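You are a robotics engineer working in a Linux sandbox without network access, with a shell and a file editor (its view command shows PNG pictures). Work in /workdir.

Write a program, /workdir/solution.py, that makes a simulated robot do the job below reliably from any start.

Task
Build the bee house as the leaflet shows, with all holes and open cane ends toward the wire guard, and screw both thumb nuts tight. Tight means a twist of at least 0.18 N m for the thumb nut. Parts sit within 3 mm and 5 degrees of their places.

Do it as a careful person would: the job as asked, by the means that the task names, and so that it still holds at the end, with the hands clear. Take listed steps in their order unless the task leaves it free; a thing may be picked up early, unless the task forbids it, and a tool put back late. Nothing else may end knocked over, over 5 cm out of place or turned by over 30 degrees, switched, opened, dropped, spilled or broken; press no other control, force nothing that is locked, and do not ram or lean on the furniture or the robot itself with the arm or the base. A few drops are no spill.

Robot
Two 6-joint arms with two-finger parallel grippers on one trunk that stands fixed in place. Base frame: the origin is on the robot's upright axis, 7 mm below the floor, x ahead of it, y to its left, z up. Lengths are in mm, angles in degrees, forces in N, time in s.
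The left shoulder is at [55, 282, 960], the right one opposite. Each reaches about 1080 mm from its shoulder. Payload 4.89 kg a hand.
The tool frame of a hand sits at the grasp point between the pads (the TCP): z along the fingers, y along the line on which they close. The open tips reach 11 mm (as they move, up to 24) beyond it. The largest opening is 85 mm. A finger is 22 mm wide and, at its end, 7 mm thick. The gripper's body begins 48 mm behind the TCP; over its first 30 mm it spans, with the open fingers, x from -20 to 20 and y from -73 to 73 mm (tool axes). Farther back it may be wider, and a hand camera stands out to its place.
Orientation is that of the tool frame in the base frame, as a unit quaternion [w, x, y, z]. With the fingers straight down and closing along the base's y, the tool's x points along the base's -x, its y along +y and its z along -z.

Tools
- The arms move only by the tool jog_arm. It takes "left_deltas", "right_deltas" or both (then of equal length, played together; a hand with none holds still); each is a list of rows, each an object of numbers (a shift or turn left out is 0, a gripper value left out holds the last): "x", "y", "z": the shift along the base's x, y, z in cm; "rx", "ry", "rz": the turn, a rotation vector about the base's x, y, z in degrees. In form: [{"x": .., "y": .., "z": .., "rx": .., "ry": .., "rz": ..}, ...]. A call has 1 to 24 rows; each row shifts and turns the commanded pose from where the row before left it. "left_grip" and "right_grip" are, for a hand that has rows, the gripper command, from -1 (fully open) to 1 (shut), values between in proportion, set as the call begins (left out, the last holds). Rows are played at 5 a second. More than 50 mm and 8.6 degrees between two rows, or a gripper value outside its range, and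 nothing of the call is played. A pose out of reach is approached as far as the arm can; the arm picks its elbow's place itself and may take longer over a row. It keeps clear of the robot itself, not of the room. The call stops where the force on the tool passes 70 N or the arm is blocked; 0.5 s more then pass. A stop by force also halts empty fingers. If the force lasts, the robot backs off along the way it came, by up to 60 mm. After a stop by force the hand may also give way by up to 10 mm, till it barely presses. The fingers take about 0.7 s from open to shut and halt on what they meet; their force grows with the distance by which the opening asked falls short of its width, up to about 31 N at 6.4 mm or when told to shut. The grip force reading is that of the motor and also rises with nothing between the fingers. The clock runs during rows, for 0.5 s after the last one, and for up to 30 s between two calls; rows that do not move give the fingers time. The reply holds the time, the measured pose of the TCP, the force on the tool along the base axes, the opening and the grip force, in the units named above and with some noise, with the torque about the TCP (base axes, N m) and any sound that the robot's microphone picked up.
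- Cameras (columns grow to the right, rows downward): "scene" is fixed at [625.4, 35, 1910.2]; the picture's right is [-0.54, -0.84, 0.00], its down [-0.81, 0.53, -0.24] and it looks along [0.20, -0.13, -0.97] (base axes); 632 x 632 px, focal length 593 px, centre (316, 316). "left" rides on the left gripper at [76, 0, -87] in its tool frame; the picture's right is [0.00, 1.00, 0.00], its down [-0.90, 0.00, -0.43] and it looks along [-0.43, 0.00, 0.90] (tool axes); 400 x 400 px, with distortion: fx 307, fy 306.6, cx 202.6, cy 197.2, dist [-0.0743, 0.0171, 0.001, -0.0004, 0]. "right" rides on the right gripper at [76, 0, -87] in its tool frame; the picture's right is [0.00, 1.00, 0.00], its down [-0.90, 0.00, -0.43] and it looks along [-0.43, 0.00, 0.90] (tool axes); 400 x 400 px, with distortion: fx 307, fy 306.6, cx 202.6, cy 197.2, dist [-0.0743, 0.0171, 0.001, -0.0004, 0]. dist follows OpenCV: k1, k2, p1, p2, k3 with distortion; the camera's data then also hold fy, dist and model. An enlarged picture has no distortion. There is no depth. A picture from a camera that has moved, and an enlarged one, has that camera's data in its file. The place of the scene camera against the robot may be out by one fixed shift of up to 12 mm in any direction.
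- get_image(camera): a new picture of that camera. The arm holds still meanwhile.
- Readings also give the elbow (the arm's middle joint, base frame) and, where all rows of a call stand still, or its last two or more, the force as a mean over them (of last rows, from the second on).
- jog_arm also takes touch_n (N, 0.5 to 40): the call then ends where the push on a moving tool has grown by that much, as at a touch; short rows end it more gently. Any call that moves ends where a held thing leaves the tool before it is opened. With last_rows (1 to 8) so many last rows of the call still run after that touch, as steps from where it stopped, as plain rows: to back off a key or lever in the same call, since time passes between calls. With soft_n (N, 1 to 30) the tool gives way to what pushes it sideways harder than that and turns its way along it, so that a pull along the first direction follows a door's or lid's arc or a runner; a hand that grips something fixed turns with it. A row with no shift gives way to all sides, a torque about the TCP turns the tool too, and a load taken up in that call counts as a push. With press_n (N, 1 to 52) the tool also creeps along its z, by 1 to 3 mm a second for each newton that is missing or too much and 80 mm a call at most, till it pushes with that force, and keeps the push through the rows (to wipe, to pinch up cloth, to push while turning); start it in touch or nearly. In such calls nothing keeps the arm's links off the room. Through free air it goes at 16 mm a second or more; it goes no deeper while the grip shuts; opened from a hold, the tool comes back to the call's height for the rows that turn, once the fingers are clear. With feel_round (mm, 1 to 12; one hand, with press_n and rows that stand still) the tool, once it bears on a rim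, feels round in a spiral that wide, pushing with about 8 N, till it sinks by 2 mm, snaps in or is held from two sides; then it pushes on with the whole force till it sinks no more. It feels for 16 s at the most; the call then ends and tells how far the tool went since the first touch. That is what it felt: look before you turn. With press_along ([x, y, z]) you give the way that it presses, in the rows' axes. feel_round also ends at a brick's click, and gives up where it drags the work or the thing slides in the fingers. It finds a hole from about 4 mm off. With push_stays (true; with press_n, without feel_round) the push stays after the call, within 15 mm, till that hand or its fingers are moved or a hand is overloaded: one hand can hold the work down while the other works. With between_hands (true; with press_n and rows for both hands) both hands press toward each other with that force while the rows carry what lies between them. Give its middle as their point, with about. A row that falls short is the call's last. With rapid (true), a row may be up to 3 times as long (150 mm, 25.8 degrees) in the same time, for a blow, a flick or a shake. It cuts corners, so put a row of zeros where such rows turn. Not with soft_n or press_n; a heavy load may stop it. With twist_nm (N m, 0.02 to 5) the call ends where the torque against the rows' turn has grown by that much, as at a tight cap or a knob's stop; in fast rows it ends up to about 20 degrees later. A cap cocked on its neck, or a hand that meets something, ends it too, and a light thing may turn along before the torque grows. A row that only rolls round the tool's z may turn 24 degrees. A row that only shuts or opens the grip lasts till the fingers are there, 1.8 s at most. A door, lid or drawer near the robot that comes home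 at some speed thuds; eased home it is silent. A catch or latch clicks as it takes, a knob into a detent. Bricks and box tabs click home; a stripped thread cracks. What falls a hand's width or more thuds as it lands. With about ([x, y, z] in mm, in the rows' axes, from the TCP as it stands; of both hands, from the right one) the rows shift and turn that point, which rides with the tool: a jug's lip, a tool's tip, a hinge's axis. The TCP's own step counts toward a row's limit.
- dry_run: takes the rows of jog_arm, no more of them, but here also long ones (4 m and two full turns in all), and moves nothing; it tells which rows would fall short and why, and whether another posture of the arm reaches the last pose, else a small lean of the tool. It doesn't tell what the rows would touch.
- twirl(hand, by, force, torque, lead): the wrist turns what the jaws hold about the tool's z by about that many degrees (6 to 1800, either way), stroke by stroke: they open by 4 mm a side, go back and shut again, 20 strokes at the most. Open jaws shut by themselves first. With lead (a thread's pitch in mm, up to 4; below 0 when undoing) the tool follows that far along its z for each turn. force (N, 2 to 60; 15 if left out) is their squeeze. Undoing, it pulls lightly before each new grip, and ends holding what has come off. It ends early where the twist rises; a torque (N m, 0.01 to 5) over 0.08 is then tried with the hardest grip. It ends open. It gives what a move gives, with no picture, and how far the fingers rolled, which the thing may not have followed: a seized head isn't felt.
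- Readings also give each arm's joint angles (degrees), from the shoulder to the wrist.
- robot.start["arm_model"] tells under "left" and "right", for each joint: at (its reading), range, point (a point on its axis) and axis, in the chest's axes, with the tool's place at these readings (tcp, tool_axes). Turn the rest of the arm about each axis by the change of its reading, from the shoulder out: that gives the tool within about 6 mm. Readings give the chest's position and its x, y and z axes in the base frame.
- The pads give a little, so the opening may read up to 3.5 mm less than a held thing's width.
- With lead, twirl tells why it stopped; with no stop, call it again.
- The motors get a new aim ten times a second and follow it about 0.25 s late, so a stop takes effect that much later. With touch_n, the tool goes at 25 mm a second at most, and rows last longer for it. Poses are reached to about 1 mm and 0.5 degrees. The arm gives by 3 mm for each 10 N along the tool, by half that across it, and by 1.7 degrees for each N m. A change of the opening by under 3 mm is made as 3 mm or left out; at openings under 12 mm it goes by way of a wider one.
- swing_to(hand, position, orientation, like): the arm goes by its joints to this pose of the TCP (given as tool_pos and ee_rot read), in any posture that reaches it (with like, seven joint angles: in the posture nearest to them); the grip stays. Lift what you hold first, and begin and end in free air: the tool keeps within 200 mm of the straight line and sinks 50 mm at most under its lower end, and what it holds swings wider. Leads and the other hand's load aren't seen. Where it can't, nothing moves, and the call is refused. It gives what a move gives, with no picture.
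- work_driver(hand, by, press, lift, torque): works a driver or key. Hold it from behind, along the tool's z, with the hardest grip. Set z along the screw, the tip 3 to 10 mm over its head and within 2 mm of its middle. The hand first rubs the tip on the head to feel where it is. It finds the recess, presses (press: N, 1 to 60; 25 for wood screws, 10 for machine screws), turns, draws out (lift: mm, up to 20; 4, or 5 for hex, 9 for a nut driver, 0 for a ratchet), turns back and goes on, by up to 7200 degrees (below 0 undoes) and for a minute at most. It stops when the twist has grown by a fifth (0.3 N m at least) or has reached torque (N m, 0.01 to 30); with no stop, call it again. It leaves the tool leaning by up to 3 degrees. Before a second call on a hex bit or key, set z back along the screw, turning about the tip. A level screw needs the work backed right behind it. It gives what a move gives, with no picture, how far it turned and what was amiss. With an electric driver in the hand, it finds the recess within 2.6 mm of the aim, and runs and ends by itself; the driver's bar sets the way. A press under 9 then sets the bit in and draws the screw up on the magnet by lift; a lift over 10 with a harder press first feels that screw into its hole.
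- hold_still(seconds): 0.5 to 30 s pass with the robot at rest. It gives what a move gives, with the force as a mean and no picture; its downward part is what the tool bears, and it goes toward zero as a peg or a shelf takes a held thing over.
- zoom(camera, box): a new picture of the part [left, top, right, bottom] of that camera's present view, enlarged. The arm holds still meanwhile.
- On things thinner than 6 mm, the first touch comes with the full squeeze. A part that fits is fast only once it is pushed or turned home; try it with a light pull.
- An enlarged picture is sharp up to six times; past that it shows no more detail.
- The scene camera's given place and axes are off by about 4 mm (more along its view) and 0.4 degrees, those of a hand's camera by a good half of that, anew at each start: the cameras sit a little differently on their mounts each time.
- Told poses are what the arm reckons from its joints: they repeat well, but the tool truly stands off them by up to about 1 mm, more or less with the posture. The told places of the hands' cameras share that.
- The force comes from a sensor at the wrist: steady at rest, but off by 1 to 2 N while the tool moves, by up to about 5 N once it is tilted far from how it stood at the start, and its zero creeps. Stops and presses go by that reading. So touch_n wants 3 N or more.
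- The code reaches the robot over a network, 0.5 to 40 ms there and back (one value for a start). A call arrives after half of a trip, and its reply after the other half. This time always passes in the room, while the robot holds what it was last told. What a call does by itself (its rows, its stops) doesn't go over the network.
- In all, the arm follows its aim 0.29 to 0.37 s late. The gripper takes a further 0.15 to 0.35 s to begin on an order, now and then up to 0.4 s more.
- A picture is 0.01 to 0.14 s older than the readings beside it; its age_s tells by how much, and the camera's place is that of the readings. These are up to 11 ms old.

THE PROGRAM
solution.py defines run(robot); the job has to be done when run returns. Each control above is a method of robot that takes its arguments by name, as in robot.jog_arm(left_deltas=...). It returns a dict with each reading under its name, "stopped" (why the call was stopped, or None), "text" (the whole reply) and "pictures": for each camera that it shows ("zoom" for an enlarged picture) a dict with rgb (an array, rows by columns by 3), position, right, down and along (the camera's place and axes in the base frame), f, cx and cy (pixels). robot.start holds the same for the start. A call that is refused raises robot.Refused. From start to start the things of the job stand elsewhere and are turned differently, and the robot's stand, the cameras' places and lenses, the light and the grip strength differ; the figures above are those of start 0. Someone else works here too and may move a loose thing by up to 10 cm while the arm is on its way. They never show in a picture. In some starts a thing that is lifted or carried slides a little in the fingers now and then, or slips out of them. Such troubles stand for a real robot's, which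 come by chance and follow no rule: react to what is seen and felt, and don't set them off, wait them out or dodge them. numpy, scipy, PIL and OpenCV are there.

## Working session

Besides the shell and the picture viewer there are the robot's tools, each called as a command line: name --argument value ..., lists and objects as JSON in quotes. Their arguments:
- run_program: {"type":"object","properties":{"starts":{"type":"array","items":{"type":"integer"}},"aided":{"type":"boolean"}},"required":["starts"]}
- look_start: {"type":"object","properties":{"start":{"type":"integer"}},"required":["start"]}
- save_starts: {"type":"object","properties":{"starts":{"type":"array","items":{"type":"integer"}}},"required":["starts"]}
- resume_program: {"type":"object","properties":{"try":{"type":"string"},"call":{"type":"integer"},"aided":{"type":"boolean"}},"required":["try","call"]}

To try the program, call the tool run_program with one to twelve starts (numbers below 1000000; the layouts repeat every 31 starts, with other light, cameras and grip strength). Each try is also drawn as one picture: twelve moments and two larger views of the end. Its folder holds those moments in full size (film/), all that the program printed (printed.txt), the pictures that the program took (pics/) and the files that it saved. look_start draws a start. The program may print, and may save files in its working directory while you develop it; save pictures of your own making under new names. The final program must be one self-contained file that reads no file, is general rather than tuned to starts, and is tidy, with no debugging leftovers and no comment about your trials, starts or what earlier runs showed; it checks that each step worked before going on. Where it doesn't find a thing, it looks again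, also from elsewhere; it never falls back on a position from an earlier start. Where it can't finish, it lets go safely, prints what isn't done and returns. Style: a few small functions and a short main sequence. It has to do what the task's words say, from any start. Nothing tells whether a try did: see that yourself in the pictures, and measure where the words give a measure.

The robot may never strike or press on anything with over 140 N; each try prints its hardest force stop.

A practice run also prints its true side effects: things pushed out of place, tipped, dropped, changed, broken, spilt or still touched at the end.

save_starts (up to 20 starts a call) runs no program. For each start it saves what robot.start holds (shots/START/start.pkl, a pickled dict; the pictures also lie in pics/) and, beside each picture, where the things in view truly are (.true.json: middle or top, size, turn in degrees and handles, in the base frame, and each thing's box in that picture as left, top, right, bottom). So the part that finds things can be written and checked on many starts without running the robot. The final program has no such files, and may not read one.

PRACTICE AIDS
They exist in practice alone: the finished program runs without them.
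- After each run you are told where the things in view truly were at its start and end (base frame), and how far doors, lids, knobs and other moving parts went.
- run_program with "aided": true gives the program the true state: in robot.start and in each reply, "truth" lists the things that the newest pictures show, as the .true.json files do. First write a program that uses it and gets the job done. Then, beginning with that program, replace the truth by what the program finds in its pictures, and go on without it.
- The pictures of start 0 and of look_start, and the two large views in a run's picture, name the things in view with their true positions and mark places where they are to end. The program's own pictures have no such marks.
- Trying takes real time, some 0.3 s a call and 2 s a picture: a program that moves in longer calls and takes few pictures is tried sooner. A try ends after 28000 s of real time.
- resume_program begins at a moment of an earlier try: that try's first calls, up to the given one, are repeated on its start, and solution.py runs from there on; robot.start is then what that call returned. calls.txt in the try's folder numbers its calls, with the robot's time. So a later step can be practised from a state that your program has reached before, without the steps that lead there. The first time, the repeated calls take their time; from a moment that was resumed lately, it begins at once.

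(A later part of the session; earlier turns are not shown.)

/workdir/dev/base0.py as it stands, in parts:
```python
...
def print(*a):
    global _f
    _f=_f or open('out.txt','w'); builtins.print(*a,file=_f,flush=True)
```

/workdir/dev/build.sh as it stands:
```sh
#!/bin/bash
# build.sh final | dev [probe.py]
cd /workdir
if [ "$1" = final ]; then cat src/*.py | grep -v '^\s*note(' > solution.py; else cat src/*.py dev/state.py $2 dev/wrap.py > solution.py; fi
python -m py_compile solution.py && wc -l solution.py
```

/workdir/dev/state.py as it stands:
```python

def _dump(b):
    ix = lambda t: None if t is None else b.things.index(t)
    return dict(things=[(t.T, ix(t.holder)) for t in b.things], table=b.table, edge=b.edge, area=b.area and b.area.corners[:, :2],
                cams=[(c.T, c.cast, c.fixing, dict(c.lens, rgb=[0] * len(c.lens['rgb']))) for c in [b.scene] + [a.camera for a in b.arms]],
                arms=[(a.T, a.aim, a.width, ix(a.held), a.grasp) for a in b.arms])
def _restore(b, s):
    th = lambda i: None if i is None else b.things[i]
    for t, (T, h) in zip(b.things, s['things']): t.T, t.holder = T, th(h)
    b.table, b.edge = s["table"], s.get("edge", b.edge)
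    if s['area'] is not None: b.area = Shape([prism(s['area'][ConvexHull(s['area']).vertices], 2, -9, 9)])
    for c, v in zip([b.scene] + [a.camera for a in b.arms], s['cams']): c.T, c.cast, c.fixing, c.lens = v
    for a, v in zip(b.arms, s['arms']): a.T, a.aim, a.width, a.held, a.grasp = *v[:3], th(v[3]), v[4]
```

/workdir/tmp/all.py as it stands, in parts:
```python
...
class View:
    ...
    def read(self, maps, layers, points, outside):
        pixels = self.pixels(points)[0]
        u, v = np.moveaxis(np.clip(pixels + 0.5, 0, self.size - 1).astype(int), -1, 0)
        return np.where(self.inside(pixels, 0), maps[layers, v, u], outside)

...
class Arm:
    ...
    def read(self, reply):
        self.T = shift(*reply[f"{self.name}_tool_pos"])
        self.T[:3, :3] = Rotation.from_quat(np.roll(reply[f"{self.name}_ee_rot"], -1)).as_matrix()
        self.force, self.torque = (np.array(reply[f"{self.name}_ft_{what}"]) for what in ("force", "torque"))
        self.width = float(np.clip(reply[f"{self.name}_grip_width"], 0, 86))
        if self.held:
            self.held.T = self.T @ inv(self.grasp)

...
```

run_program --starts '[247,248,249,250,251,252,253,254,255,256,257,258]'

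```text
start 247: the program ran to its end; ended at 1971 s after 899 calls; force stops 0; side effects: none; picture: runs/033_start247/film.png
truly, at the start (base frame, mm): bee house floor middle [886.0, -285.0, 819.0], turned -180.0 degrees; nest tray middle [864.0, 38.0, 753.0], turned -98.0 degrees; drilled block middle [633.0, -411.0, 748.0], turned 84.0 degrees; drilled block middle [609.0, -547.0, 748.0], turned -71.0 degrees; nest tray middle [1015.0, 29.0, 746.0], turned -109.0 degrees; thick bamboo cane middle [681.0, -96.0, 746.0], turned -96.0 degrees; thick bamboo cane middle [674.0, -161.0, 746.0], turned -96.0 degrees; thick bamboo cane middle [667.0, -227.0, 746.0], turned 84.0 degrees; thick bamboo cane middle [660.0, -296.0, 746.0], turned -96.0 degrees; nest tray middle [726.0, 91.0, 743.0], turned 89.0 degrees; thin bamboo cane middle [684.0, -66.0, 743.0], turned -96.0 degrees; thin bamboo cane middle [677.0, -131.0, 743.0], turned 84.0 degrees; thin bamboo cane middle [671.0, -197.0, 743.0], turned -96.0 degrees; thin bamboo cane middle [664.0, -263.0, 743.0], turned -96.0 degrees; thin bamboo cane middle [657.0, -328.0, 743.0], turned -96.0 degrees; back panel middle [1009.0, 251.0, 792.0], turned -26.0 degrees
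truly, at the end (base frame, mm): bee house floor middle [887.0, -285.0, 819.0], turned 180.0 degrees; nest tray middle [887.0, -284.0, 777.0], turned 180.0 degrees; nest tray middle [888.0, -284.0, 814.0], turned 180.0 degrees; thick bamboo cane middle [871.0, -285.0, 816.0], turned 180.0 degrees; nest tray middle [887.0, -285.0, 841.0], turned -180.0 degrees; thin bamboo cane middle [858.0, -284.0, 843.0], turned -180.0 degrees; thin bamboo cane middle [829.0, -287.0, 843.0], turned -179.0 degrees; back panel middle [886.0, -343.0, 798.0], turned 0.0 degrees; wire guard middle [887.0, -227.0, 798.0], turned -1.0 degrees; bee house roof middle [886.0, -285.0, 875.0], turned -180.0 degrees; thumb nut middle [978.0, -285.0, 903.0], turned -134.0 degrees; thumb nut middle [796.0, -285.0, 903.0], turned -166.0 degrees; cane board middle [671.0, -195.0, 736.0], turned -96.0 degrees
At the thin cane: the thin cane is not where it was.
At the back panel: something slipped out of the right hand.
The bee house is built and both thumb nuts are tight.
real 3884 s, cpu 185 s, calls 899

start 248: the program ran to its end; ended at 2063 s after 916 calls; force stops 0; side effects: none; picture: runs/033_start248/film.png
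truly, at the start (base frame, mm): bee house floor middle [912.0, -150.0, 829.0], turned 90.0 degrees; nest tray middle [867.0, 122.0, 763.0], turned -86.0 degrees; drilled block middle [727.0, -415.0, 758.0], turned -97.0 degrees; drilled block middle [700.0, -532.0, 758.0], turned -97.0 degrees; nest tray middle [1042.0, 167.0, 756.0], turned 1.0 degrees; thick bamboo cane middle [725.0, -81.0, 755.0], turned -86.0 degrees; thick bamboo cane middle [729.0, -147.0, 755.0], turned -86.0 degrees; thick bamboo cane middle [733.0, -213.0, 755.0], turned 94.0 degrees; thick bamboo cane middle [737.0, -282.0, 755.0], turned -86.0 degrees; nest tray middle [735.0, 101.0, 753.0], turned -84.0 degrees; thin bamboo cane middle [723.0, -51.0, 753.0], turned -86.0 degrees; thin bamboo cane middle [727.0, -117.0, 753.0], turned 94.0 degrees; thin bamboo cane middle [731.0, -183.0, 753.0], turned -86.0 degrees; thin bamboo cane middle [735.0, -249.0, 753.0], turned -86.0 degrees; thin bamboo cane middle [739.0, -315.0, 753.0], turned -86.0 degrees; back panel middle [953.0, 354.0, 802.0], turned 27.0 degrees
truly, at the end (base frame, mm): bee house floor middle [902.0, -173.0, 829.0], turned 113.0 degrees; nest tray middle [901.0, -173.0, 787.0], turned -67.0 degrees; nest tray middle [901.0, -172.0, 824.0], turned -67.0 degrees; thick bamboo cane middle [908.0, -188.0, 826.0], turned -67.0 degrees; nest tray middle [902.0, -174.0, 851.0], turned -67.0 degrees; thin bamboo cane middle [914.0, -201.0, 853.0], turned -67.0 degrees; thin bamboo cane middle [926.0, -227.0, 853.0], turned -67.0 degrees; back panel middle [955.0, -151.0, 808.0], turned -67.0 degrees; wire guard middle [848.0, -195.0, 808.0], turned -67.0 degrees; bee house roof middle [902.0, -173.0, 884.0], turned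 113.0 degrees; thumb nut middle [866.0, -89.0, 913.0], turned -38.0 degrees; thumb nut middle [937.0, -257.0, 913.0], turned -128.0 degrees
At the drilled block: the drilled block is not where it was.
The bee house is built and both thumb nuts are tight.
real 4072 s, cpu 219 s, calls 916

start 249: the program ran to its end; ended at 2005 s after 863 calls; force stops 0; side effects: none; picture: runs/033_start249/film.png
truly, at the start (base frame, mm): bee house floor middle [908.0, -198.0, 825.0], turned 6.0 degrees; nest tray middle [825.0, 41.0, 758.0], turned -94.0 degrees; drilled block middle [665.0, -461.0, 753.0], turned -173.0 degrees; drilled block middle [871.0, -658.0, 753.0], turned -141.0 degrees; nest tray middle [977.0, 79.0, 751.0], turned -94.0 degrees; thick bamboo cane middle [699.0, -134.0, 751.0], turned -93.0 degrees; thick bamboo cane middle [695.0, -200.0, 751.0], turned -93.0 degrees; thick bamboo cane middle [691.0, -266.0, 751.0], turned 87.0 degrees; thick bamboo cane middle [687.0, -335.0, 751.0], turned -93.0 degrees; nest tray middle [690.0, 41.0, 749.0], turned -86.0 degrees; thin bamboo cane middle [701.0, -104.0, 749.0], turned -93.0 degrees; thin bamboo cane middle [697.0, -170.0, 749.0], turned 87.0 degrees; thin bamboo cane middle [693.0, -236.0, 749.0], turned -93.0 degrees; thin bamboo cane middle [689.0, -302.0, 749.0], turned -93.0 degrees; thin bamboo cane middle [685.0, -368.0, 749.0], turned -93.0 degrees; back panel middle [786.0, 253.0, 797.0], turned -9.0 degrees
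truly, at the end (base frame, mm): bee house floor middle [886.0, -177.0, 825.0], turned -18.0 degrees; nest tray middle [887.0, -177.0, 782.0], turned -18.0 degrees; nest tray middle [886.0, -178.0, 819.0], turned -18.0 degrees; thick bamboo cane middle [902.0, -182.0, 821.0], turned -18.0 degrees; nest tray middle [887.0, -177.0, 847.0], turned -18.0 degrees; thin bamboo cane middle [915.0, -186.0, 849.0], turned -17.0 degrees; thin bamboo cane middle [942.0, -194.0, 849.0], turned -18.0 degrees; back panel middle [903.0, -122.0, 803.0], turned -18.0 degrees; wire guard middle [869.0, -232.0, 803.0], turned -18.0 degrees; bee house roof middle [887.0, -177.0, 880.0], turned 163.0 degrees; thumb nut middle [799.0, -149.0, 909.0], turned -14.0 degrees; thumb nut middle [973.0, -204.0, 909.0], turned -169.0 degrees; cane board middle [693.0, -236.0, 742.0], turned -93.0 degrees
At the drilled block: something slipped out of the right hand.
The bee house is built and both thumb nuts are tight.
real 4308 s, cpu 183 s, calls 863

start 250: the program ran to its end; ended at 1897 s after 836 calls; force stops 0; side effects: none; picture: runs/033_start250/film.png
truly, at the start (base frame, mm): bee house floor middle [881.0, -168.0, 823.0], turned -95.0 degrees; nest tray middle [834.0, 157.0, 756.0], turned -97.0 degrees; drilled block middle [674.0, -352.0, 751.0], turned 98.0 degrees; drilled block middle [674.0, -459.0, 751.0], turned -70.0 degrees; nest tray middle [977.0, 156.0, 749.0], turned -93.0 degrees; thick bamboo cane middle [718.0, -35.0, 749.0], turned -90.0 degrees; thick bamboo cane middle [718.0, -101.0, 749.0], turned -90.0 degrees; thick bamboo cane middle [718.0, -167.0, 749.0], turned 90.0 degrees; thick bamboo cane middle [719.0, -237.0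, 749.0], turned -90.0 degrees; nest tray middle [697.0, 148.0, 747.0], turned -92.0 degrees; thin bamboo cane middle [718.0, -5.0, 747.0], turned -90.0 degrees; thin bamboo cane middle [718.0, -71.0, 747.0], turned 90.0 degrees; thin bamboo cane middle [718.0, -137.0, 747.0], turned -90.0 degrees; thin bamboo cane middle [718.0, -203.0, 747.0], turned -90.0 degrees; thin bamboo cane middle [719.0, -269.0, 747.0], turned -90.0 degrees; back panel middle [835.0, 369.0, 796.0], turned 5.0 degrees
truly, at the end (base frame, mm): bee house floor middle [879.0, -168.0, 823.0], turned -95.0 degrees; nest tray middle [878.0, -168.0, 780.0], turned -95.0 degrees; nest tray middle [878.0, -168.0, 817.0], turned -95.0 degrees; nest tray middle [878.0, -168.0, 845.0], turned -95.0 degrees; thin bamboo cane middle [876.0, -198.0, 847.0], turned -95.0 degrees; back panel middle [937.0, -173.0, 802.0], turned 85.0 degrees; wire guard middle [821.0, -163.0, 802.0], turned -95.0 degrees; bee house roof middle [879.0, -168.0, 878.0], turned -95.0 degrees; thumb nut middle [887.0, -77.0, 907.0], turned -136.0 degrees; thumb nut middle [872.0, -258.0, 907.0], turned -68.0 degrees
At the blue tray: the blue tray is not where it was.
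The bee house is built and both thumb nuts are tight.
real 3652 s, cpu 174 s, calls 836

start 251: the program ran to its end; ended at 2051 s after 914 calls; force stops 0; side effects: none; picture: runs/033_start251/film.png
truly, at the start (base frame, mm): bee house floor middle [883.0, 127.0, 821.0], turned -177.0 degrees; nest tray middle [757.0, 327.0, 755.0], turned -74.0 degrees; drilled block middle [725.0, -173.0, 750.0], turned -85.0 degrees; drilled block middle [750.0, -313.0, 750.0], turned -119.0 degrees; nest tray middle [911.0, 370.0, 748.0], turned -75.0 degrees; thick bamboo cane middle [675.0, 123.0, 748.0], turned -81.0 degrees; thick bamboo cane middle [686.0, 58.0, 748.0], turned -81.0 degrees; thick bamboo cane middle [696.0, -7.0, 748.0], turned 99.0 degrees; thick bamboo cane middle [707.0, -76.0, 748.0], turned -81.0 degrees; nest tray middle [632.0, 297.0, 745.0], turned -78.0 degrees; thin bamboo cane middle [671.0, 153.0, 745.0], turned -81.0 degrees; thin bamboo cane middle [681.0, 88.0, 745.0], turned 99.0 degrees; thin bamboo cane middle [691.0, 23.0, 745.0], turned -81.0 degrees; thin bamboo cane middle [702.0, -42.0, 745.0], turned -81.0 degrees; thin bamboo cane middle [712.0, -107.0, 745.0], turned -81.0 degrees; back panel middle [777.0, 572.0, 794.0], turned 1.0 degrees
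truly, at the end (base frame, mm): bee house floor middle [882.0, 128.0, 821.0], turned -178.0 degrees; nest tray middle [882.0, 129.0, 779.0], turned -178.0 degrees; nest tray middle [881.0, 128.0, 816.0], turned -178.0 degrees; thick bamboo cane middle [933.0, 130.0, 818.0], turned -178.0 degrees; nest tray middle [881.0, 129.0, 843.0], turned -178.0 degrees; thin bamboo cane middle [939.0, 131.0, 845.0], turned -177.0 degrees; back panel middle [883.0, 70.0, 800.0], turned 2.0 degrees; wire guard middle [880.0, 186.0, 800.0], turned 2.0 degrees; bee house roof middle [882.0, 128.0, 877.0], turned -178.0 degrees; thumb nut middle [973.0, 132.0, 905.0], turned -148.0 degrees; thumb nut middle [791.0, 124.0, 905.0], turned -48.0 degrees; panel stand middle [777.0, 550.0, 743.0], turned -89.0 degrees
At the thin cane: something slipped out of the left hand.
The bee house is built and both thumb nuts are tight.
real 4209 s, cpu 208 s, calls 914

start 252: the program ran to its end; ended at 2103 s after 887 calls; force stops 0; side effects: none; picture: runs/033_start252/film.png
truly, at the start (base frame, mm): bee house floor middle [942.0, -41.0, 836.0], turned -106.0 degrees; nest tray middle [815.0, 242.0, 770.0], turned -79.0 degrees; drilled block middle [847.0, -290.0, 765.0], turned -79.0 degrees; drilled block middle [828.0, -385.0, 765.0], turned -90.0 degrees; nest tray middle [940.0, 291.0, 763.0], turned -69.0 degrees; thick bamboo cane middle [726.0, 32.0, 763.0], turned -79.0 degrees; thick bamboo cane middle [739.0, -32.0, 763.0], turned -79.0 degrees; thick bamboo cane middle [751.0, -97.0, 763.0], turned 101.0 degrees; thick bamboo cane middle [764.0, -165.0, 763.0], turned -79.0 degrees; nest tray middle [668.0, 210.0, 760.0], turned -77.0 degrees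; thin bamboo cane middle [721.0, 62.0, 760.0], turned -79.0 degrees; thin bamboo cane middle [733.0, -3.0, 760.0], turned 101.0 degrees; thin bamboo cane middle [746.0, -67.0, 760.0], turned -79.0 degrees; thin bamboo cane middle [758.0, -132.0, 760.0], turned -79.0 degrees; thin bamboo cane middle [771.0, -197.0, 760.0], turned -79.0 degrees; back panel middle [681.0, 429.0, 809.0], turned 0.0 degrees
truly, at the end (base frame, mm): bee house floor middle [921.0, -42.0, 836.0], turned -105.0 degrees; nest tray middle [921.0, -42.0, 794.0], turned -105.0 degrees; nest tray middle [921.0, -42.0, 831.0], turned -105.0 degrees; thick bamboo cane middle [935.0, 8.0, 833.0], turned -105.0 degrees; thick bamboo cane middle [916.0, -59.0, 833.0], turned -105.0 degrees; nest tray middle [921.0, -42.0, 858.0], turned -105.0 degrees; thin bamboo cane middle [935.0, 14.0, 860.0], turned -105.0 degrees; thin bamboo cane middle [907.0, -98.0, 860.0], turned -105.0 degrees; back panel middle [977.0, -57.0, 815.0], turned 75.0 degrees; wire guard middle [865.0, -26.0, 815.0], turned 75.0 degrees; bee house roof middle [921.0, -42.0, 892.0], turned -105.0 degrees; thumb nut middle [944.0, 46.0, 920.0], turned 93.0 degrees; thumb nut middle [898.0, -130.0, 920.0], turned -69.0 degrees; panel stand middle [681.0, 407.0, 758.0], turned -90.0 degrees
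At the back panel: something slipped out of the left hand.
The bee house is built and both thumb nuts are tight.
real 4062 s, cpu 186 s, calls 887

start 253: the program ran to its end; ended at 1817 s after 815 calls; force stops 0; side effects: none; picture: runs/033_start253/film.png
truly, at the start (base frame, mm): bee house floor middle [895.0, -198.0, 820.0], turned -81.0 degrees; nest tray middle [823.0, 43.0, 753.0], turned -85.0 degrees; drilled block middle [723.0, -451.0, 748.0], turned -71.0 degrees; drilled block middle [725.0, -564.0, 748.0], turned 18.0 degrees; nest tray middle [977.0, 80.0, 746.0], turned -100.0 degrees; thick bamboo cane middle [686.0, -122.0, 746.0], turned -83.0 degrees; thick bamboo cane middle [694.0, -187.0, 746.0], turned -83.0 degrees; thick bamboo cane middle [702.0, -253.0, 746.0], turned 97.0 degrees; thick bamboo cane middle [710.0, -322.0, 746.0], turned -83.0 degrees; nest tray middle [686.0, 77.0, 743.0], turned -87.0 degrees; thin bamboo cane middle [682.0, -92.0, 743.0], turned -83.0 degrees; thin bamboo cane middle [690.0, -157.0, 743.0], turned 97.0 degrees; thin bamboo cane middle [698.0, -223.0, 743.0], turned -83.0 degrees; thin bamboo cane middle [706.0, -288.0, 743.0], turned -83.0 degrees; thin bamboo cane middle [714.0, -354.0, 743.0], turned -83.0 degrees; back panel middle [970.0, 275.0, 792.0], turned 7.0 degrees
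truly, at the end (base frame, mm): bee house floor middle [874.0, -200.0, 820.0], turned -70.0 degrees; nest tray middle [874.0, -200.0, 777.0], turned -70.0 degrees; nest tray middle [875.0, -199.0, 814.0], turned -70.0 degrees; nest tray middle [874.0, -200.0, 841.0], turned -70.0 degrees; thin bamboo cane middle [884.0, -227.0, 843.0], turned -70.0 degrees; back panel middle [929.0, -181.0, 798.0], turned -70.0 degrees; wire guard middle [819.0, -219.0, 798.0], turned -70.0 degrees; bee house roof middle [875.0, -201.0, 875.0], turned 110.0 degrees; thumb nut middle [905.0, -286.0, 903.0], turned -120.0 degrees; thumb nut middle [844.0, -114.0, 903.0], turned -125.0 degrees; cane board middle [699.0, -225.0, 736.0], turned -83.0 degrees
The bee house is built and both thumb nuts are tight.
real 3938 s, cpu 175 s, calls 815

start 254: the program ran to its end; ended at 1985 s after 866 calls; force stops 0; side effects: none; picture: runs/033_start254/film.png
truly, at the start (base frame, mm): bee house floor middle [841.0, -300.0, 823.0], turned 88.0 degrees; nest tray middle [831.0, 30.0, 756.0], turned -100.0 degrees; drilled block middle [606.0, -431.0, 751.0], turned 83.0 degrees; drilled block middle [595.0, -547.0, 751.0], turned 101.0 degrees; nest tray middle [991.0, 15.0, 749.0], turned -90.0 degrees; thick bamboo cane middle [662.0, -122.0, 749.0], turned -97.0 degrees; thick bamboo cane middle [653.0, -188.0, 749.0], turned -97.0 degrees; thick bamboo cane middle [645.0, -253.0, 749.0], turned 83.0 degrees; thick bamboo cane middle [637.0, -322.0, 749.0], turned -97.0 degrees; nest tray middle [705.0, 43.0, 747.0], turned -100.0 degrees; thin bamboo cane middle [665.0, -92.0, 747.0], turned -97.0 degrees; thin bamboo cane middle [657.0, -158.0, 747.0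], turned 83.0 degrees; thin bamboo cane middle [649.0, -223.0, 747.0], turned -97.0 degrees; thin bamboo cane middle [641.0, -289.0, 747.0], turned -97.0 degrees; thin bamboo cane middle [633.0, -354.0, 747.0], turned -97.0 degrees; back panel middle [911.0, 247.0, 795.0], turned -26.0 degrees
truly, at the end (base frame, mm): bee house floor middle [840.0, -298.0, 823.0], turned 88.0 degrees; nest tray middle [840.0, -299.0, 780.0], turned -92.0 degrees; nest tray middle [839.0, -298.0, 817.0], turned -92.0 degrees; thick bamboo cane middle [838.0, -316.0, 819.0], turned -92.0 degrees; nest tray middle [839.0, -297.0, 845.0], turned -92.0 degrees; thin bamboo cane middle [839.0, -326.0, 847.0], turned -92.0 degrees; thin bamboo cane middle [839.0, -355.0, 847.0], turned -92.0 degrees; back panel middle [898.0, -299.0, 801.0], turned 88.0 degrees; wire guard middle [782.0, -297.0, 801.0], turned -92.0 degrees; bee house roof middle [839.0, -297.0, 878.0], turned 88.0 degrees; thumb nut middle [843.0, -207.0, 907.0], turned 57.0 degrees; thumb nut middle [837.0, -389.0, 907.0], turned -153.0 degrees; cane board middle [649.0, -223.0, 740.0], turned -97.0 degrees
At the drilled block: something slipped out of the right hand.
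The bee house is built and both thumb nuts are tight.
real 4097 s, cpu 206 s, calls 866

start 255: the program ran to its end; ended at 2039 s after 896 calls; force stops 0; side effects: none; picture: runs/033_start255/film.png
truly, at the start (base frame, mm): bee house floor middle [896.0, -34.0, 824.0], turned 94.0 degrees; nest tray middle [808.0, 194.0, 758.0], turned -84.0 degrees; drilled block middle [877.0, -548.0, 753.0], turned 23.0 degrees; drilled block middle [738.0, -403.0, 753.0], turned -131.0 degrees; nest tray middle [954.0, 211.0, 751.0], turned -84.0 degrees; thick bamboo cane middle [687.0, -4.0, 751.0], turned -81.0 degrees; thick bamboo cane middle [698.0, -69.0, 751.0], turned -81.0 degrees; thick bamboo cane middle [708.0, -134.0, 751.0], turned 99.0 degrees; thick bamboo cane middle [719.0, -203.0, 751.0], turned -81.0 degrees; nest tray middle [685.0, 200.0, 748.0], turned -82.0 degrees; thin bamboo cane middle [682.0, 26.0, 748.0], turned -81.0 degrees; thin bamboo cane middle [693.0, -39.0, 748.0], turned 99.0 degrees; thin bamboo cane middle [703.0, -104.0, 748.0], turned -81.0 degrees; thin bamboo cane middle [714.0, -170.0, 748.0], turned -81.0 degrees; thin bamboo cane middle [724.0, -235.0, 748.0], turned -81.0 degrees; back panel middle [940.0, 417.0, 797.0], turned -7.0 degrees
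truly, at the end (base frame, mm): bee house floor middle [853.0, -35.0, 824.0], turned 106.0 degrees; nest tray middle [852.0, -36.0, 782.0], turned -74.0 degrees; nest tray middle [852.0, -35.0, 819.0], turned -74.0 degrees; thick bamboo cane middle [857.0, -52.0, 821.0], turned -74.0 degrees; nest tray middle [853.0, -36.0, 846.0], turned -74.0 degrees; thin bamboo cane middle [860.0, -64.0, 848.0], turned -74.0 degrees; thin bamboo cane middle [868.0, -92.0, 848.0], turned -74.0 degrees; back panel middle [909.0, -19.0, 803.0], turned -74.0 degrees; wire guard middle [797.0, -51.0, 803.0], turned -74.0 degrees; bee house roof middle [853.0, -36.0, 880.0], turned -74.0 degrees; thumb nut middle [828.0, 52.0, 908.0], turned -87.0 degrees; thumb nut middle [878.0, -123.0, 908.0], turned 26.0 degrees
At the green tray: the green tray is not where it was.
The bee house is built and both thumb nuts are tight.
real 4247 s, cpu 203 s, calls 896

start 256: the program ran to its end; ended at 2064 s after 871 calls; force stops 0; side effects: none; picture: runs/033_start256/film.png
truly, at the start (base frame, mm): bee house floor middle [920.0, -38.0, 838.0], turned -67.0 degrees; nest tray middle [831.0, 208.0, 772.0], turned -82.0 degrees; drilled block middle [800.0, -416.0, 767.0], turned 55.0 degrees; drilled block middle [873.0, -544.0, 767.0], turned -139.0 degrees; nest tray middle [962.0, 247.0, 765.0], turned -81.0 degrees; thick bamboo cane middle [731.0, -50.0, 764.0], turned -86.0 degrees; thick bamboo cane middle [735.0, -116.0, 764.0], turned -86.0 degrees; thick bamboo cane middle [740.0, -181.0, 764.0], turned 94.0 degrees; thick bamboo cane middle [745.0, -251.0, 764.0], turned -86.0 degrees; nest tray middle [696.0, 172.0, 762.0], turned -75.0 degrees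; thin bamboo cane middle [729.0, -20.0, 762.0], turned -86.0 degrees; thin bamboo cane middle [733.0, -85.0, 762.0], turned 94.0 degrees; thin bamboo cane middle [738.0, -151.0, 762.0], turned -86.0 degrees; thin bamboo cane middle [742.0, -217.0, 762.0], turned -86.0 degrees; thin bamboo cane middle [747.0, -283.0, 762.0], turned -86.0 degrees; back panel middle [761.0, 397.0, 811.0], turned 14.0 degrees
truly, at the end (base frame, mm): bee house floor middle [906.0, -41.0, 838.0], turned -57.0 degrees; nest tray middle [906.0, -40.0, 796.0], turned -58.0 degrees; nest tray middle [906.0, -40.0, 833.0], turned -58.0 degrees; nest tray middle [907.0, -41.0, 860.0], turned -58.0 degrees; thin bamboo cane middle [922.0, -65.0, 862.0], turned -58.0 degrees; back panel middle [955.0, -10.0, 817.0], turned -57.0 degrees; wire guard middle [857.0, -72.0, 817.0], turned -57.0 degrees; bee house roof middle [905.0, -40.0, 893.0], turned -57.0 degrees; thumb nut middle [955.0, -117.0, 922.0], turned 139.0 degrees; thumb nut middle [857.0, 36.0, 922.0], turned -58.0 degrees; panel stand middle [766.0, 376.0, 760.0], turned -76.0 degrees
The bee house is built and both thumb nuts are tight.
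real 4141 s, cpu 186 s, calls 871

start 257: the program ran to its end; ended at 2037 s after 901 calls; force stops 0; side effects: none; picture: runs/033_start257/film.png
truly, at the start (base frame, mm): bee house floor middle [904.0, -1.0, 822.0], turned -78.0 degrees; nest tray middle [800.0, 231.0, 755.0], turned -74.0 degrees; drilled block middle [1032.0, -460.0, 750.0], turned -25.0 degrees; drilled block middle [833.0, -405.0, 750.0], turned -47.0 degrees; nest tray middle [938.0, 261.0, 748.0], turned -79.0 degrees; thick bamboo cane middle [733.0, 17.0, 748.0], turned -78.0 degrees; thick bamboo cane middle [747.0, -47.0, 748.0], turned -78.0 degrees; thick bamboo cane middle [761.0, -112.0, 748.0], turned 102.0 degrees; thick bamboo cane middle [776.0, -180.0, 748.0], turned -78.0 degrees; nest tray middle [665.0, 205.0, 746.0], turned -75.0 degrees; thin bamboo cane middle [727.0, 47.0, 746.0], turned -78.0 degrees; thin bamboo cane middle [741.0, -18.0, 746.0], turned 102.0 degrees; thin bamboo cane middle [755.0, -82.0, 746.0], turned -78.0 degrees; thin bamboo cane middle [769.0, -147.0, 746.0], turned -78.0 degrees; thin bamboo cane middle [783.0, -211.0, 746.0], turned -78.0 degrees; back panel middle [818.0, 468.0, 795.0], turned -5.0 degrees
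truly, at the end (base frame, mm): bee house floor middle [902.0, 0.0, 822.0], turned -79.0 degrees; nest tray middle [902.0, 0.0, 779.0], turned -79.0 degrees; nest tray middle [903.0, 1.0, 816.0], turned -79.0 degrees; nest tray middle [902.0, 1.0, 844.0], turned -79.0 degrees; back panel middle [959.0, 12.0, 801.0], turned -79.0 degrees; wire guard middle [846.0, -11.0, 801.0], turned -79.0 degrees; bee house roof middle [902.0, 1.0, 877.0], turned -79.0 degrees; thumb nut middle [884.0, 89.0, 906.0], turned 84.0 degrees; thumb nut middle [920.0, -89.0, 906.0], turned 122.0 degrees; lavender marker middle [546.0, 846.0, 760.0], turned -76.0 degrees
The bee house is built and both thumb nuts are tight.
real 3802 s, cpu 161 s, calls 901

start 258: the program ran to its end; ended at 2209 s after 934 calls; force stops 0; side effects: none; picture: runs/033_start258/film.png
truly, at the start (base frame, mm): bee house floor middle [915.0, -6.0, 833.0], turned -78.0 degrees; nest tray middle [788.0, 242.0, 766.0], turned -89.0 degrees; drilled block middle [730.0, -313.0, 761.0], turned 91.0 degrees; drilled block middle [767.0, -445.0, 761.0], turned 131.0 degrees; nest tray middle [955.0, 281.0, 759.0], turned -73.0 degrees; thick bamboo cane middle [759.0, 0.0, 759.0], turned -85.0 degrees; thick bamboo cane middle [765.0, -66.0, 759.0], turned -85.0 degrees; thick bamboo cane middle [771.0, -132.0, 759.0], turned 95.0 degrees; thick bamboo cane middle [777.0, -201.0, 759.0], turned -85.0 degrees; nest tray middle [656.0, 181.0, 757.0], turned -81.0 degrees; thin bamboo cane middle [757.0, 30.0, 757.0], turned -85.0 degrees; thin bamboo cane middle [763.0, -36.0, 757.0], turned 95.0 degrees; thin bamboo cane middle [768.0, -102.0, 757.0], turned -85.0 degrees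; thin bamboo cane middle [774.0, -167.0, 757.0], turned -85.0 degrees; thin bamboo cane middle [780.0, -233.0, 757.0], turned -85.0 degrees; back panel middle [729.0, 446.0, 806.0], turned 17.0 degrees
truly, at the end (base frame, mm): bee house floor middle [902.0, 14.0, 833.0], turned -79.0 degrees; nest tray middle [902.0, 14.0, 790.0], turned -79.0 degrees; nest tray middle [902.0, 14.0, 827.0], turned -79.0 degrees; nest tray middle [902.0, 13.0, 855.0], turned -79.0 degrees; thin bamboo cane middle [891.0, 70.0, 857.0], turned -79.0 degrees; back panel middle [959.0, 25.0, 812.0], turned -79.0 degrees; wire guard middle [845.0, 4.0, 812.0], turned -79.0 degrees; bee house roof middle [902.0, 13.0, 888.0], turned -79.0 degrees; thumb nut middle [919.0, -76.0, 917.0], turned 103.0 degrees; thumb nut middle [885.0, 103.0, 917.0], turned 49.0 degrees; panel stand middle [736.0, 425.0, 754.0], turned -73.0 degrees
At the drilled block: the drilled block is not where it was.
The bee house is built and both thumb nuts are tight.
real 4320 s, cpu 204 s, calls 934
```

```bash
cd /workdir && python - <<'EOF'
import glob,re,numpy as np
np.set_printoptions(suppress=True,precision=2,linewidth=180)
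M=[];E=[]
for d in sorted(glob.glob('runs/033_*')):
    L=open(d+'/out.txt').read().splitlines()
    for a,b in zip(L,L[1:]):
        m=re.search(r'recheck (th\w+ cane|drilled block) ([\d.]+) ([\d.]+)',a); s=re.search(r'seated\? (th\w+ cane|drilled block) \[(.*)\]',b)
        if m and s:
            e=np.array(s[2].split(),float); E.append(e); M.append((m[1][:5],max(float(m[2]),float(m[3]))))
            if np.linalg.norm(e[:3])>1.5: print(d[-3:],a[:90],'|',e)
        elif m and float(m[3])>=float(m[2])+.115: print('   inhand',d[-3:],a[:100],'|',b[:100])
    for l in L:
        if 'BLOCKED' in l or 'TROUBLE' in l: print('  ',d[-3:],l[:130])
E=np.array(E); print(len(E),E.mean(0),E.std(0),abs(E).max(0))
for k in ('thick','thin ','drill'): print(k,np.percentile([m for n,m in M if n==k],[0,5,25,50]))
EOF
cat dev/layers.py | head -30
```

```text
   inhand 247 [198 491s] recheck thick cane 0.58 0.71 [-0.    1.02 -5.17  7.11 -0.08  0.12] | [203 507s] recheck thick cane 0.57 0.64 [-0.13  0.04 -0.2  -0.51 -0.   -0.06]
   247 [331 774s] TROUBLE thin cane the thin cane is not where it was [678.61 -64.76 743.03]
   247 [437 1012s] TROUBLE back panel something slipped out of the right hand [740.78  -0.51 916.74]
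   inhand 248 [289 703s] recheck thick cane 0.58 0.77 [ 0.2   0.84  3.34  7.17  0.05 -0.28] | [294 719s] recheck thick cane 0.45 0.82 [ 0.18  0.44  2.33  6.21  0.01 -0.29]
   inhand 248 [294 719s] recheck thick cane 0.45 0.82 [ 0.18  0.44  2.33  6.21  0.01 -0.29] | [294 719s] level? 6.9
   inhand 248 [440 1042s] recheck thin cane 0.55 0.77 [-0.02 -0.38 -1.34 -2.07 -0.01 -0.  ] | [445 1060s] recheck thin cane 0.47 0.76 [-0.01 -1.73 -0.07 -2.49 -0.   -0.07]
   inhand 248 [445 1060s] recheck thin cane 0.47 0.76 [-0.01 -1.73 -0.07 -2.49 -0.   -0.07] | [446 1060s] confirm floor 0.64 [0.09 0.41 0.32 0.04 0.01 0.03] 0.4
   248 [87 265s] BLOCKED green tray 0 0 0 [-0.72 -0.43  6.95  0.26 -0.34  0.21]
   248 [102 298s] TROUBLE drilled block the drilled block is not where it was [ 700.26 -531.86  757.12]
   248 [294 719s] BLOCKED thick cane 0 0 0 [ 0.75 -0.01  4.48  2.49 -6.35  0.1 ]
   inhand 249 [268 690s] recheck thick cane 0.68 0.8 [-0.03  0.08 -2.13 -0.79  0.02  0.03] | [268 690s] level? 0.5
   249 [100 298s] TROUBLE drilled block something slipped out of the right hand [ 871.84 -657.22  925.41]
   250 [232 572s] TROUBLE blue tray the blue tray is not where it was [697.28 147.62 746.9 ]
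   inhand 251 [95 278s] recheck drilled block 0.49 0.8 [ 0.21 -0.51 -1.15 -1.75 -0.02 -0.19] | [96 278s] confirm floor 0.85 [-0.01 -1.17 -0.25 -0.05  0.11 -0.15] 0.4
   inhand 251 [314 783s] recheck thin cane 0.71 0.86 [-0.04  0.47 -4.23 -6.65  0.01  0.1 ] | [319 799s] recheck thin cane 0.58 0.61 [ 0.01  0.12 -0.6   1.8  -0.   -0.01]
   251 [290 695s] TROUBLE thin cane something slipped out of the left hand [690.5   22.91 955.45]
   251 [470 1149s] BLOCKED roof 0 0 0 [ 0.78 -0.18 31.96  0.05  0.12  0.11]
   inhand 252 [102 310s] recheck drilled block 0.54 0.88 [-0.09 -0.33 -2.   -2.45 -0.02  0.14] | [103 310s] confirm floor 0.84 [ 0.39 -0.18 -0.54 -0.11 -0.05 -0.16] 0.4
   inhand 252 [164 440s] recheck thick cane 0.38 0.81 [-0.13 -1.41 -0.99 -3.73 -0.02  0.  ] | [169 456s] recheck thick cane 0.41 0.79 [-0.13 -0.93 -0.19 -3.67  0.   -0.1 ]
   inhand 252 [169 456s] recheck thick cane 0.41 0.79 [-0.13 -0.93 -0.19 -3.67  0.   -0.1 ] | [170 456s] confirm floor 0.73 [-0.25  0.29 -0.12 -0.02  0.05  0.  ] 0.4
   inhand 252 [377 920s] recheck thin cane 0.7 0.82 [ 0.    0.08 -1.58 -0.42 -0.03  0.06] | [378 920s] confirm floor 0.79 [ 0.69 -0.31 -0.3  -0.12 -0.04  0.1 ] 0.4
   252 [424 1038s] TROUBLE back panel something slipped out of the left hand [682.33 429.52 850.46]
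   inhand 253 [234 553s] recheck thick cane 0.66 0.78 [ 0.    0.15 -0.71  1.26  0.05 -0.06] | [234 553s] level? 0.1
   inhand 253 [357 819s] recheck thin cane 0.62 0.76 [-0.    0.16 -0.29  2.24 -0.01  0.04] | [362 834s] recheck thin cane 0.65 0.71 [ 0.01  0.19 -0.62  2.16 -0.    0.04]
   253 [391 907s] BLOCKED wire guard 0 0 0 [ 2.21 -6.06 17.94 -4.48 -1.65 -0.07]
   inhand 254 [144 425s] recheck drilled block 0.68 0.83 [-0.1  -0.56 -1.17 -1.71 -0.04  0.22] | [145 425s] confirm floor 0.78 [ 0.03 -0.04  0.32  0.07 -0.06  0.23] 0.4
   inhand 254 [372 912s] recheck thin cane 0.51 0.84 [ 0.04  0.29 -2.11 -1.7  -0.01 -0.06] | [377 928s] recheck thin cane 0.55 0.72 [ 0.04 -0.8  -0.43 -2.12  0.   -0.07]
   inhand 254 [377 928s] recheck thin cane 0.55 0.72 [ 0.04 -0.8  -0.43 -2.12  0.   -0.07] | [378 928s] confirm floor 0.62 [-0.51  0.1  -0.08 -0.03  0.    0.1 ] 0.4
   inhand 254 [399 979s] recheck thin cane 0.53 0.78 [ 0.06  0.5  -2.1  -1.6   0.14 -0.06] | [404 995s] recheck thin cane 0.45 0.7 [ 0.07 -1.07 -0.34 -1.95  0.01 -0.04]
   inhand 254 [404 995s] recheck thin cane 0.45 0.7 [ 0.07 -1.07 -0.34 -1.95  0.01 -0.04] | [405 995s] confirm floor 0.57 [ 0.14  0.07 -0.27 -0.03 -0.1   0.1 ] 0.4
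   254 [92 275s] TROUBLE drilled block something slipped out of the right hand [ 605.87 -431.13  910.62]
   255 [82 247s] TROUBLE green tray the green tray is not where it was [807.82 193.5  757.14]
   inhand 256 [229 594s] recheck thick cane 0.65 0.82 [ 0.02  0.24 -1.06  1.55  0.02  0.08] | [230 594s] confirm floor 0.79 [ 1.34  0.64 -0.06  0.15 -0.22  0.05] 0.4
   inhand 256 [376 933s] recheck thin cane 0.61 0.79 [ 0.06 -0.06 -3.82 -2.6   0.01 -0.13] | [381 948s] recheck thin cane 0.63 0.48 [  0.01   5.58 -14.77  23.63  -0.17   0.06]
   inhand 257 [111 308s] recheck drilled block 0.7 0.87 [-0.03 -1.68 -3.71 -4.91  0.09  0.04] | [112 308s] confirm floor 0.8 [-0.74 -0.85  0.75 -0.1   0.14  0.2 ] 0.4
   257 [505 1210s] BLOCKED thumb nut 0 0 0 [-0.14 -1.33 12.25  0.07 -0.01  0.17]
   257 [511 1219s] BLOCKED thumb nut 0 0 0 [ 0.12 -0.8  12.46 -0.33  0.06 -0.29]
   257 [518 1228s] BLOCKED thumb nut 0 1.1 0 [ 1.28  0.71 13.49  0.29 -0.17  0.19]
   257 [542 1269s] BLOCKED thumb nut 0 0 0 [-0.19 -0.67 10.12 -0.12 -0.23 -0.1 ]
   257 [548 1278s] BLOCKED thumb nut 0 0 0 [-0.11  0.83 11.98 -0.02  0.2  -0.06]
   257 [555 1287s] BLOCKED thumb nut 0 1.1 0 [ 0.58 -0.4  10.99 -0.06  0.14 -0.1 ]
   inhand 258 [157 447s] recheck drilled block 0.26 0.84 [  0.1    1.05 -16.97  -0.26  -0.05  -0.02] | [158 447s] confirm floor 0.64 [ 0.09 -0.16  0.67 -0.05  0.01 -0.04] 0.4
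   258 [101 294s] TROUBLE drilled block the drilled block is not where it was [ 767.28 -444.11  761.42]
132 [ 0.   -0.13  0.01 -0.    0.    0.01] [0.32 0.35 0.17 0.   0.   0.13] [0.99 1.08 1.17 0.01 0.   0.35]
thick [0.75 0.77 0.82 0.85]
thin  [0.61 0.68 0.73 0.75]
drill [0.82 0.86 0.86 0.87]
# layers.py RUN -> tmp/a.png: the last look at each layer of each try
from lib import *
import re
ims=[];labs=[]
for d in sorted(sum([glob.glob(f'/workdir/runs/{t}_*') if ':' not in t else [rundir(t)] for t in sys.argv[1:]],[])):
    tag=d.split('/')[-1].replace('_start',':'); L=records(tag); txt=open(d+'/out.txt').read()
    for nxt in ('yellow tray','blue tray','wire guard'):
        m=re.search(r'\[(\d+) \d+s\] seated\? '+nxt,txt)
        k=int(m[1]) if m else 0
        ims.append(decoded(L[k][2])['pictures']['zoom']['rgb'] if k and L[k][0]=='zoom' else np.zeros((9,9,3),'u1')); labs.append(f'{tag} {k}')
tiles(ims,'/workdir/tmp/a.png',6,320,labs)
```

```bash
cd /workdir/dev && python - <<'EOF'
s=open('layers.py').read()
s=s.replace("        k=int(m[1]) if m else 0\n","        k=int(m[1]) if m else 0\n        while k and L[k][0]!='zoom': k-=1\n").replace("6,320,labs","9,215,labs")
open('layers.py','w').write(s)
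EOF
python layers.py 033
```

```text
(no output)
```

View /workdir/tmp/a.png

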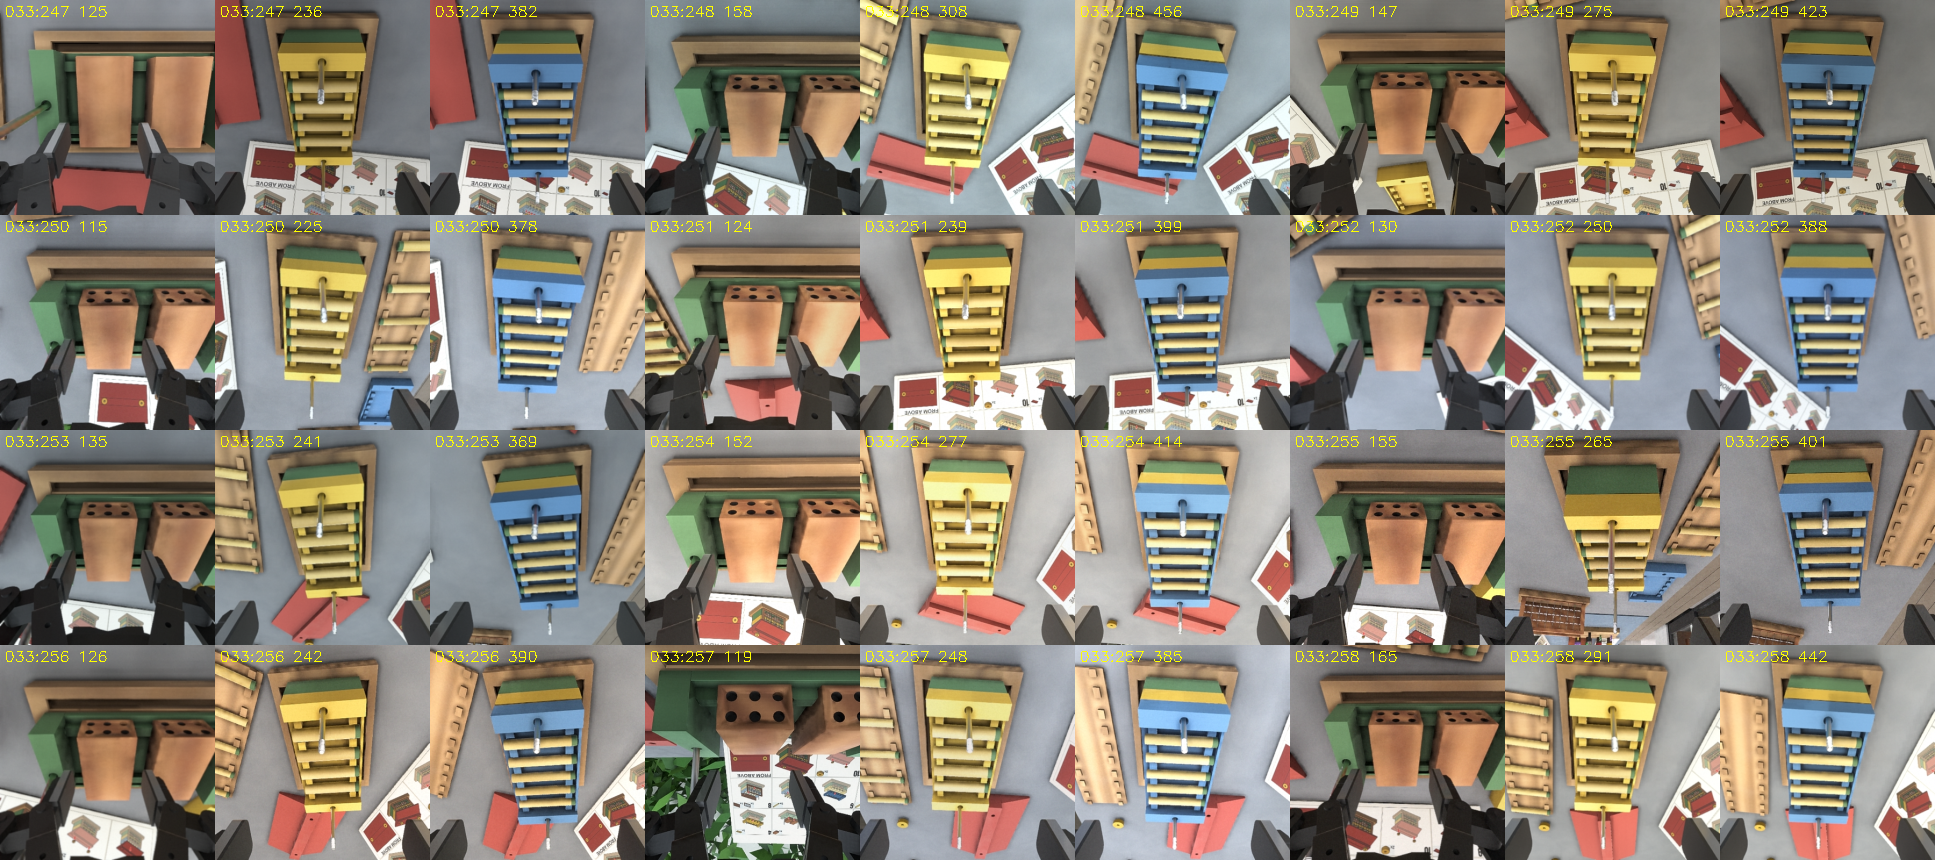

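```bash
cd /workdir && for d in runs/033_*; do echo -n "${d: -3}: "; awk '/ turning /{if(n)printf "%s ",m; n=1; m=0} / stroke /{if($5>m)m=$5} END{print m}' $d/out.txt; done; dev/build.sh final; python dev/unused.py; awk 'length>120' solution.py; grep -n "note\b\|open(\|pickle\|truth" solution.py; grep -n "#" solution.py | grep -v -- "-----" | sed 's/.*#/#/' ; cp solution.py tmp/solution_034.py; rm -rf tmp/src_034; cp -r src tmp/src_034
```

```text
247: 0.34 0.34 0.24 0.14
248: 0.47 0.43 0.29 0.18
249: 0.46 0.43 0.34 0.29
250: 0.37 0.32 0.22 0.21
251: 0.45 0.35 0.28 0.28
252: 0.19 0.24 0.19 0.17
253: 0.46 0.33 0.24 0.34
254: 0.28 0.2 0.15 0.16
255: 0.19 0.41 0.1 0.12
256: 0.23 0.28 0.16 0.21
257: 0.52 0.48 0.21 0.53
258: 0.44 0.42 0.26 0.17
1893 solution.py
unused run
long fit 24
# A part's frame is that of the finished house: x along the ridge, y toward the back panel, z up.
# Its origin is in the middle of the underside; that of a cane is in the middle of its axis.
# the pose of what has not been found: under the robot, in nothing's way
# the ranges of hue, of saturation and of brightness against the table's
# what a shiny colour may look like
# how far a fit is likely to shift and turn a thing
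# how far fits look for edges
# the least merit of a true match, and one that no false match reaches
# a loss of touch is reported as a slip
# a usual height, till it has been measured
# on the table's front edge, with x pointing inward; out of reach till it has been seen
# how far a part is lifted from its rest, and held over the house
# how far over its seat a panel is let go, as the fingers have no room lower down
# how far a flat panel has to stand over the table's edge to be gripped
# one finger goes into a slot
# once in the hand, these hide the house
# how far over its seat a nut meets the thread
# N m, with room to spare over the 0.18 asked for
# x, y and turn by which a seat is felt for, one after the other
# another attempt will sooner try another hold
# the jaws centre the part
# its holder would come along, or it would fall
# an end that catches on something swings up in the fingers
# a panel leaves little of the house to be seen
# a stop lets the hand spring back
# it has come off
# twice round, as tightening one may ease the other
```

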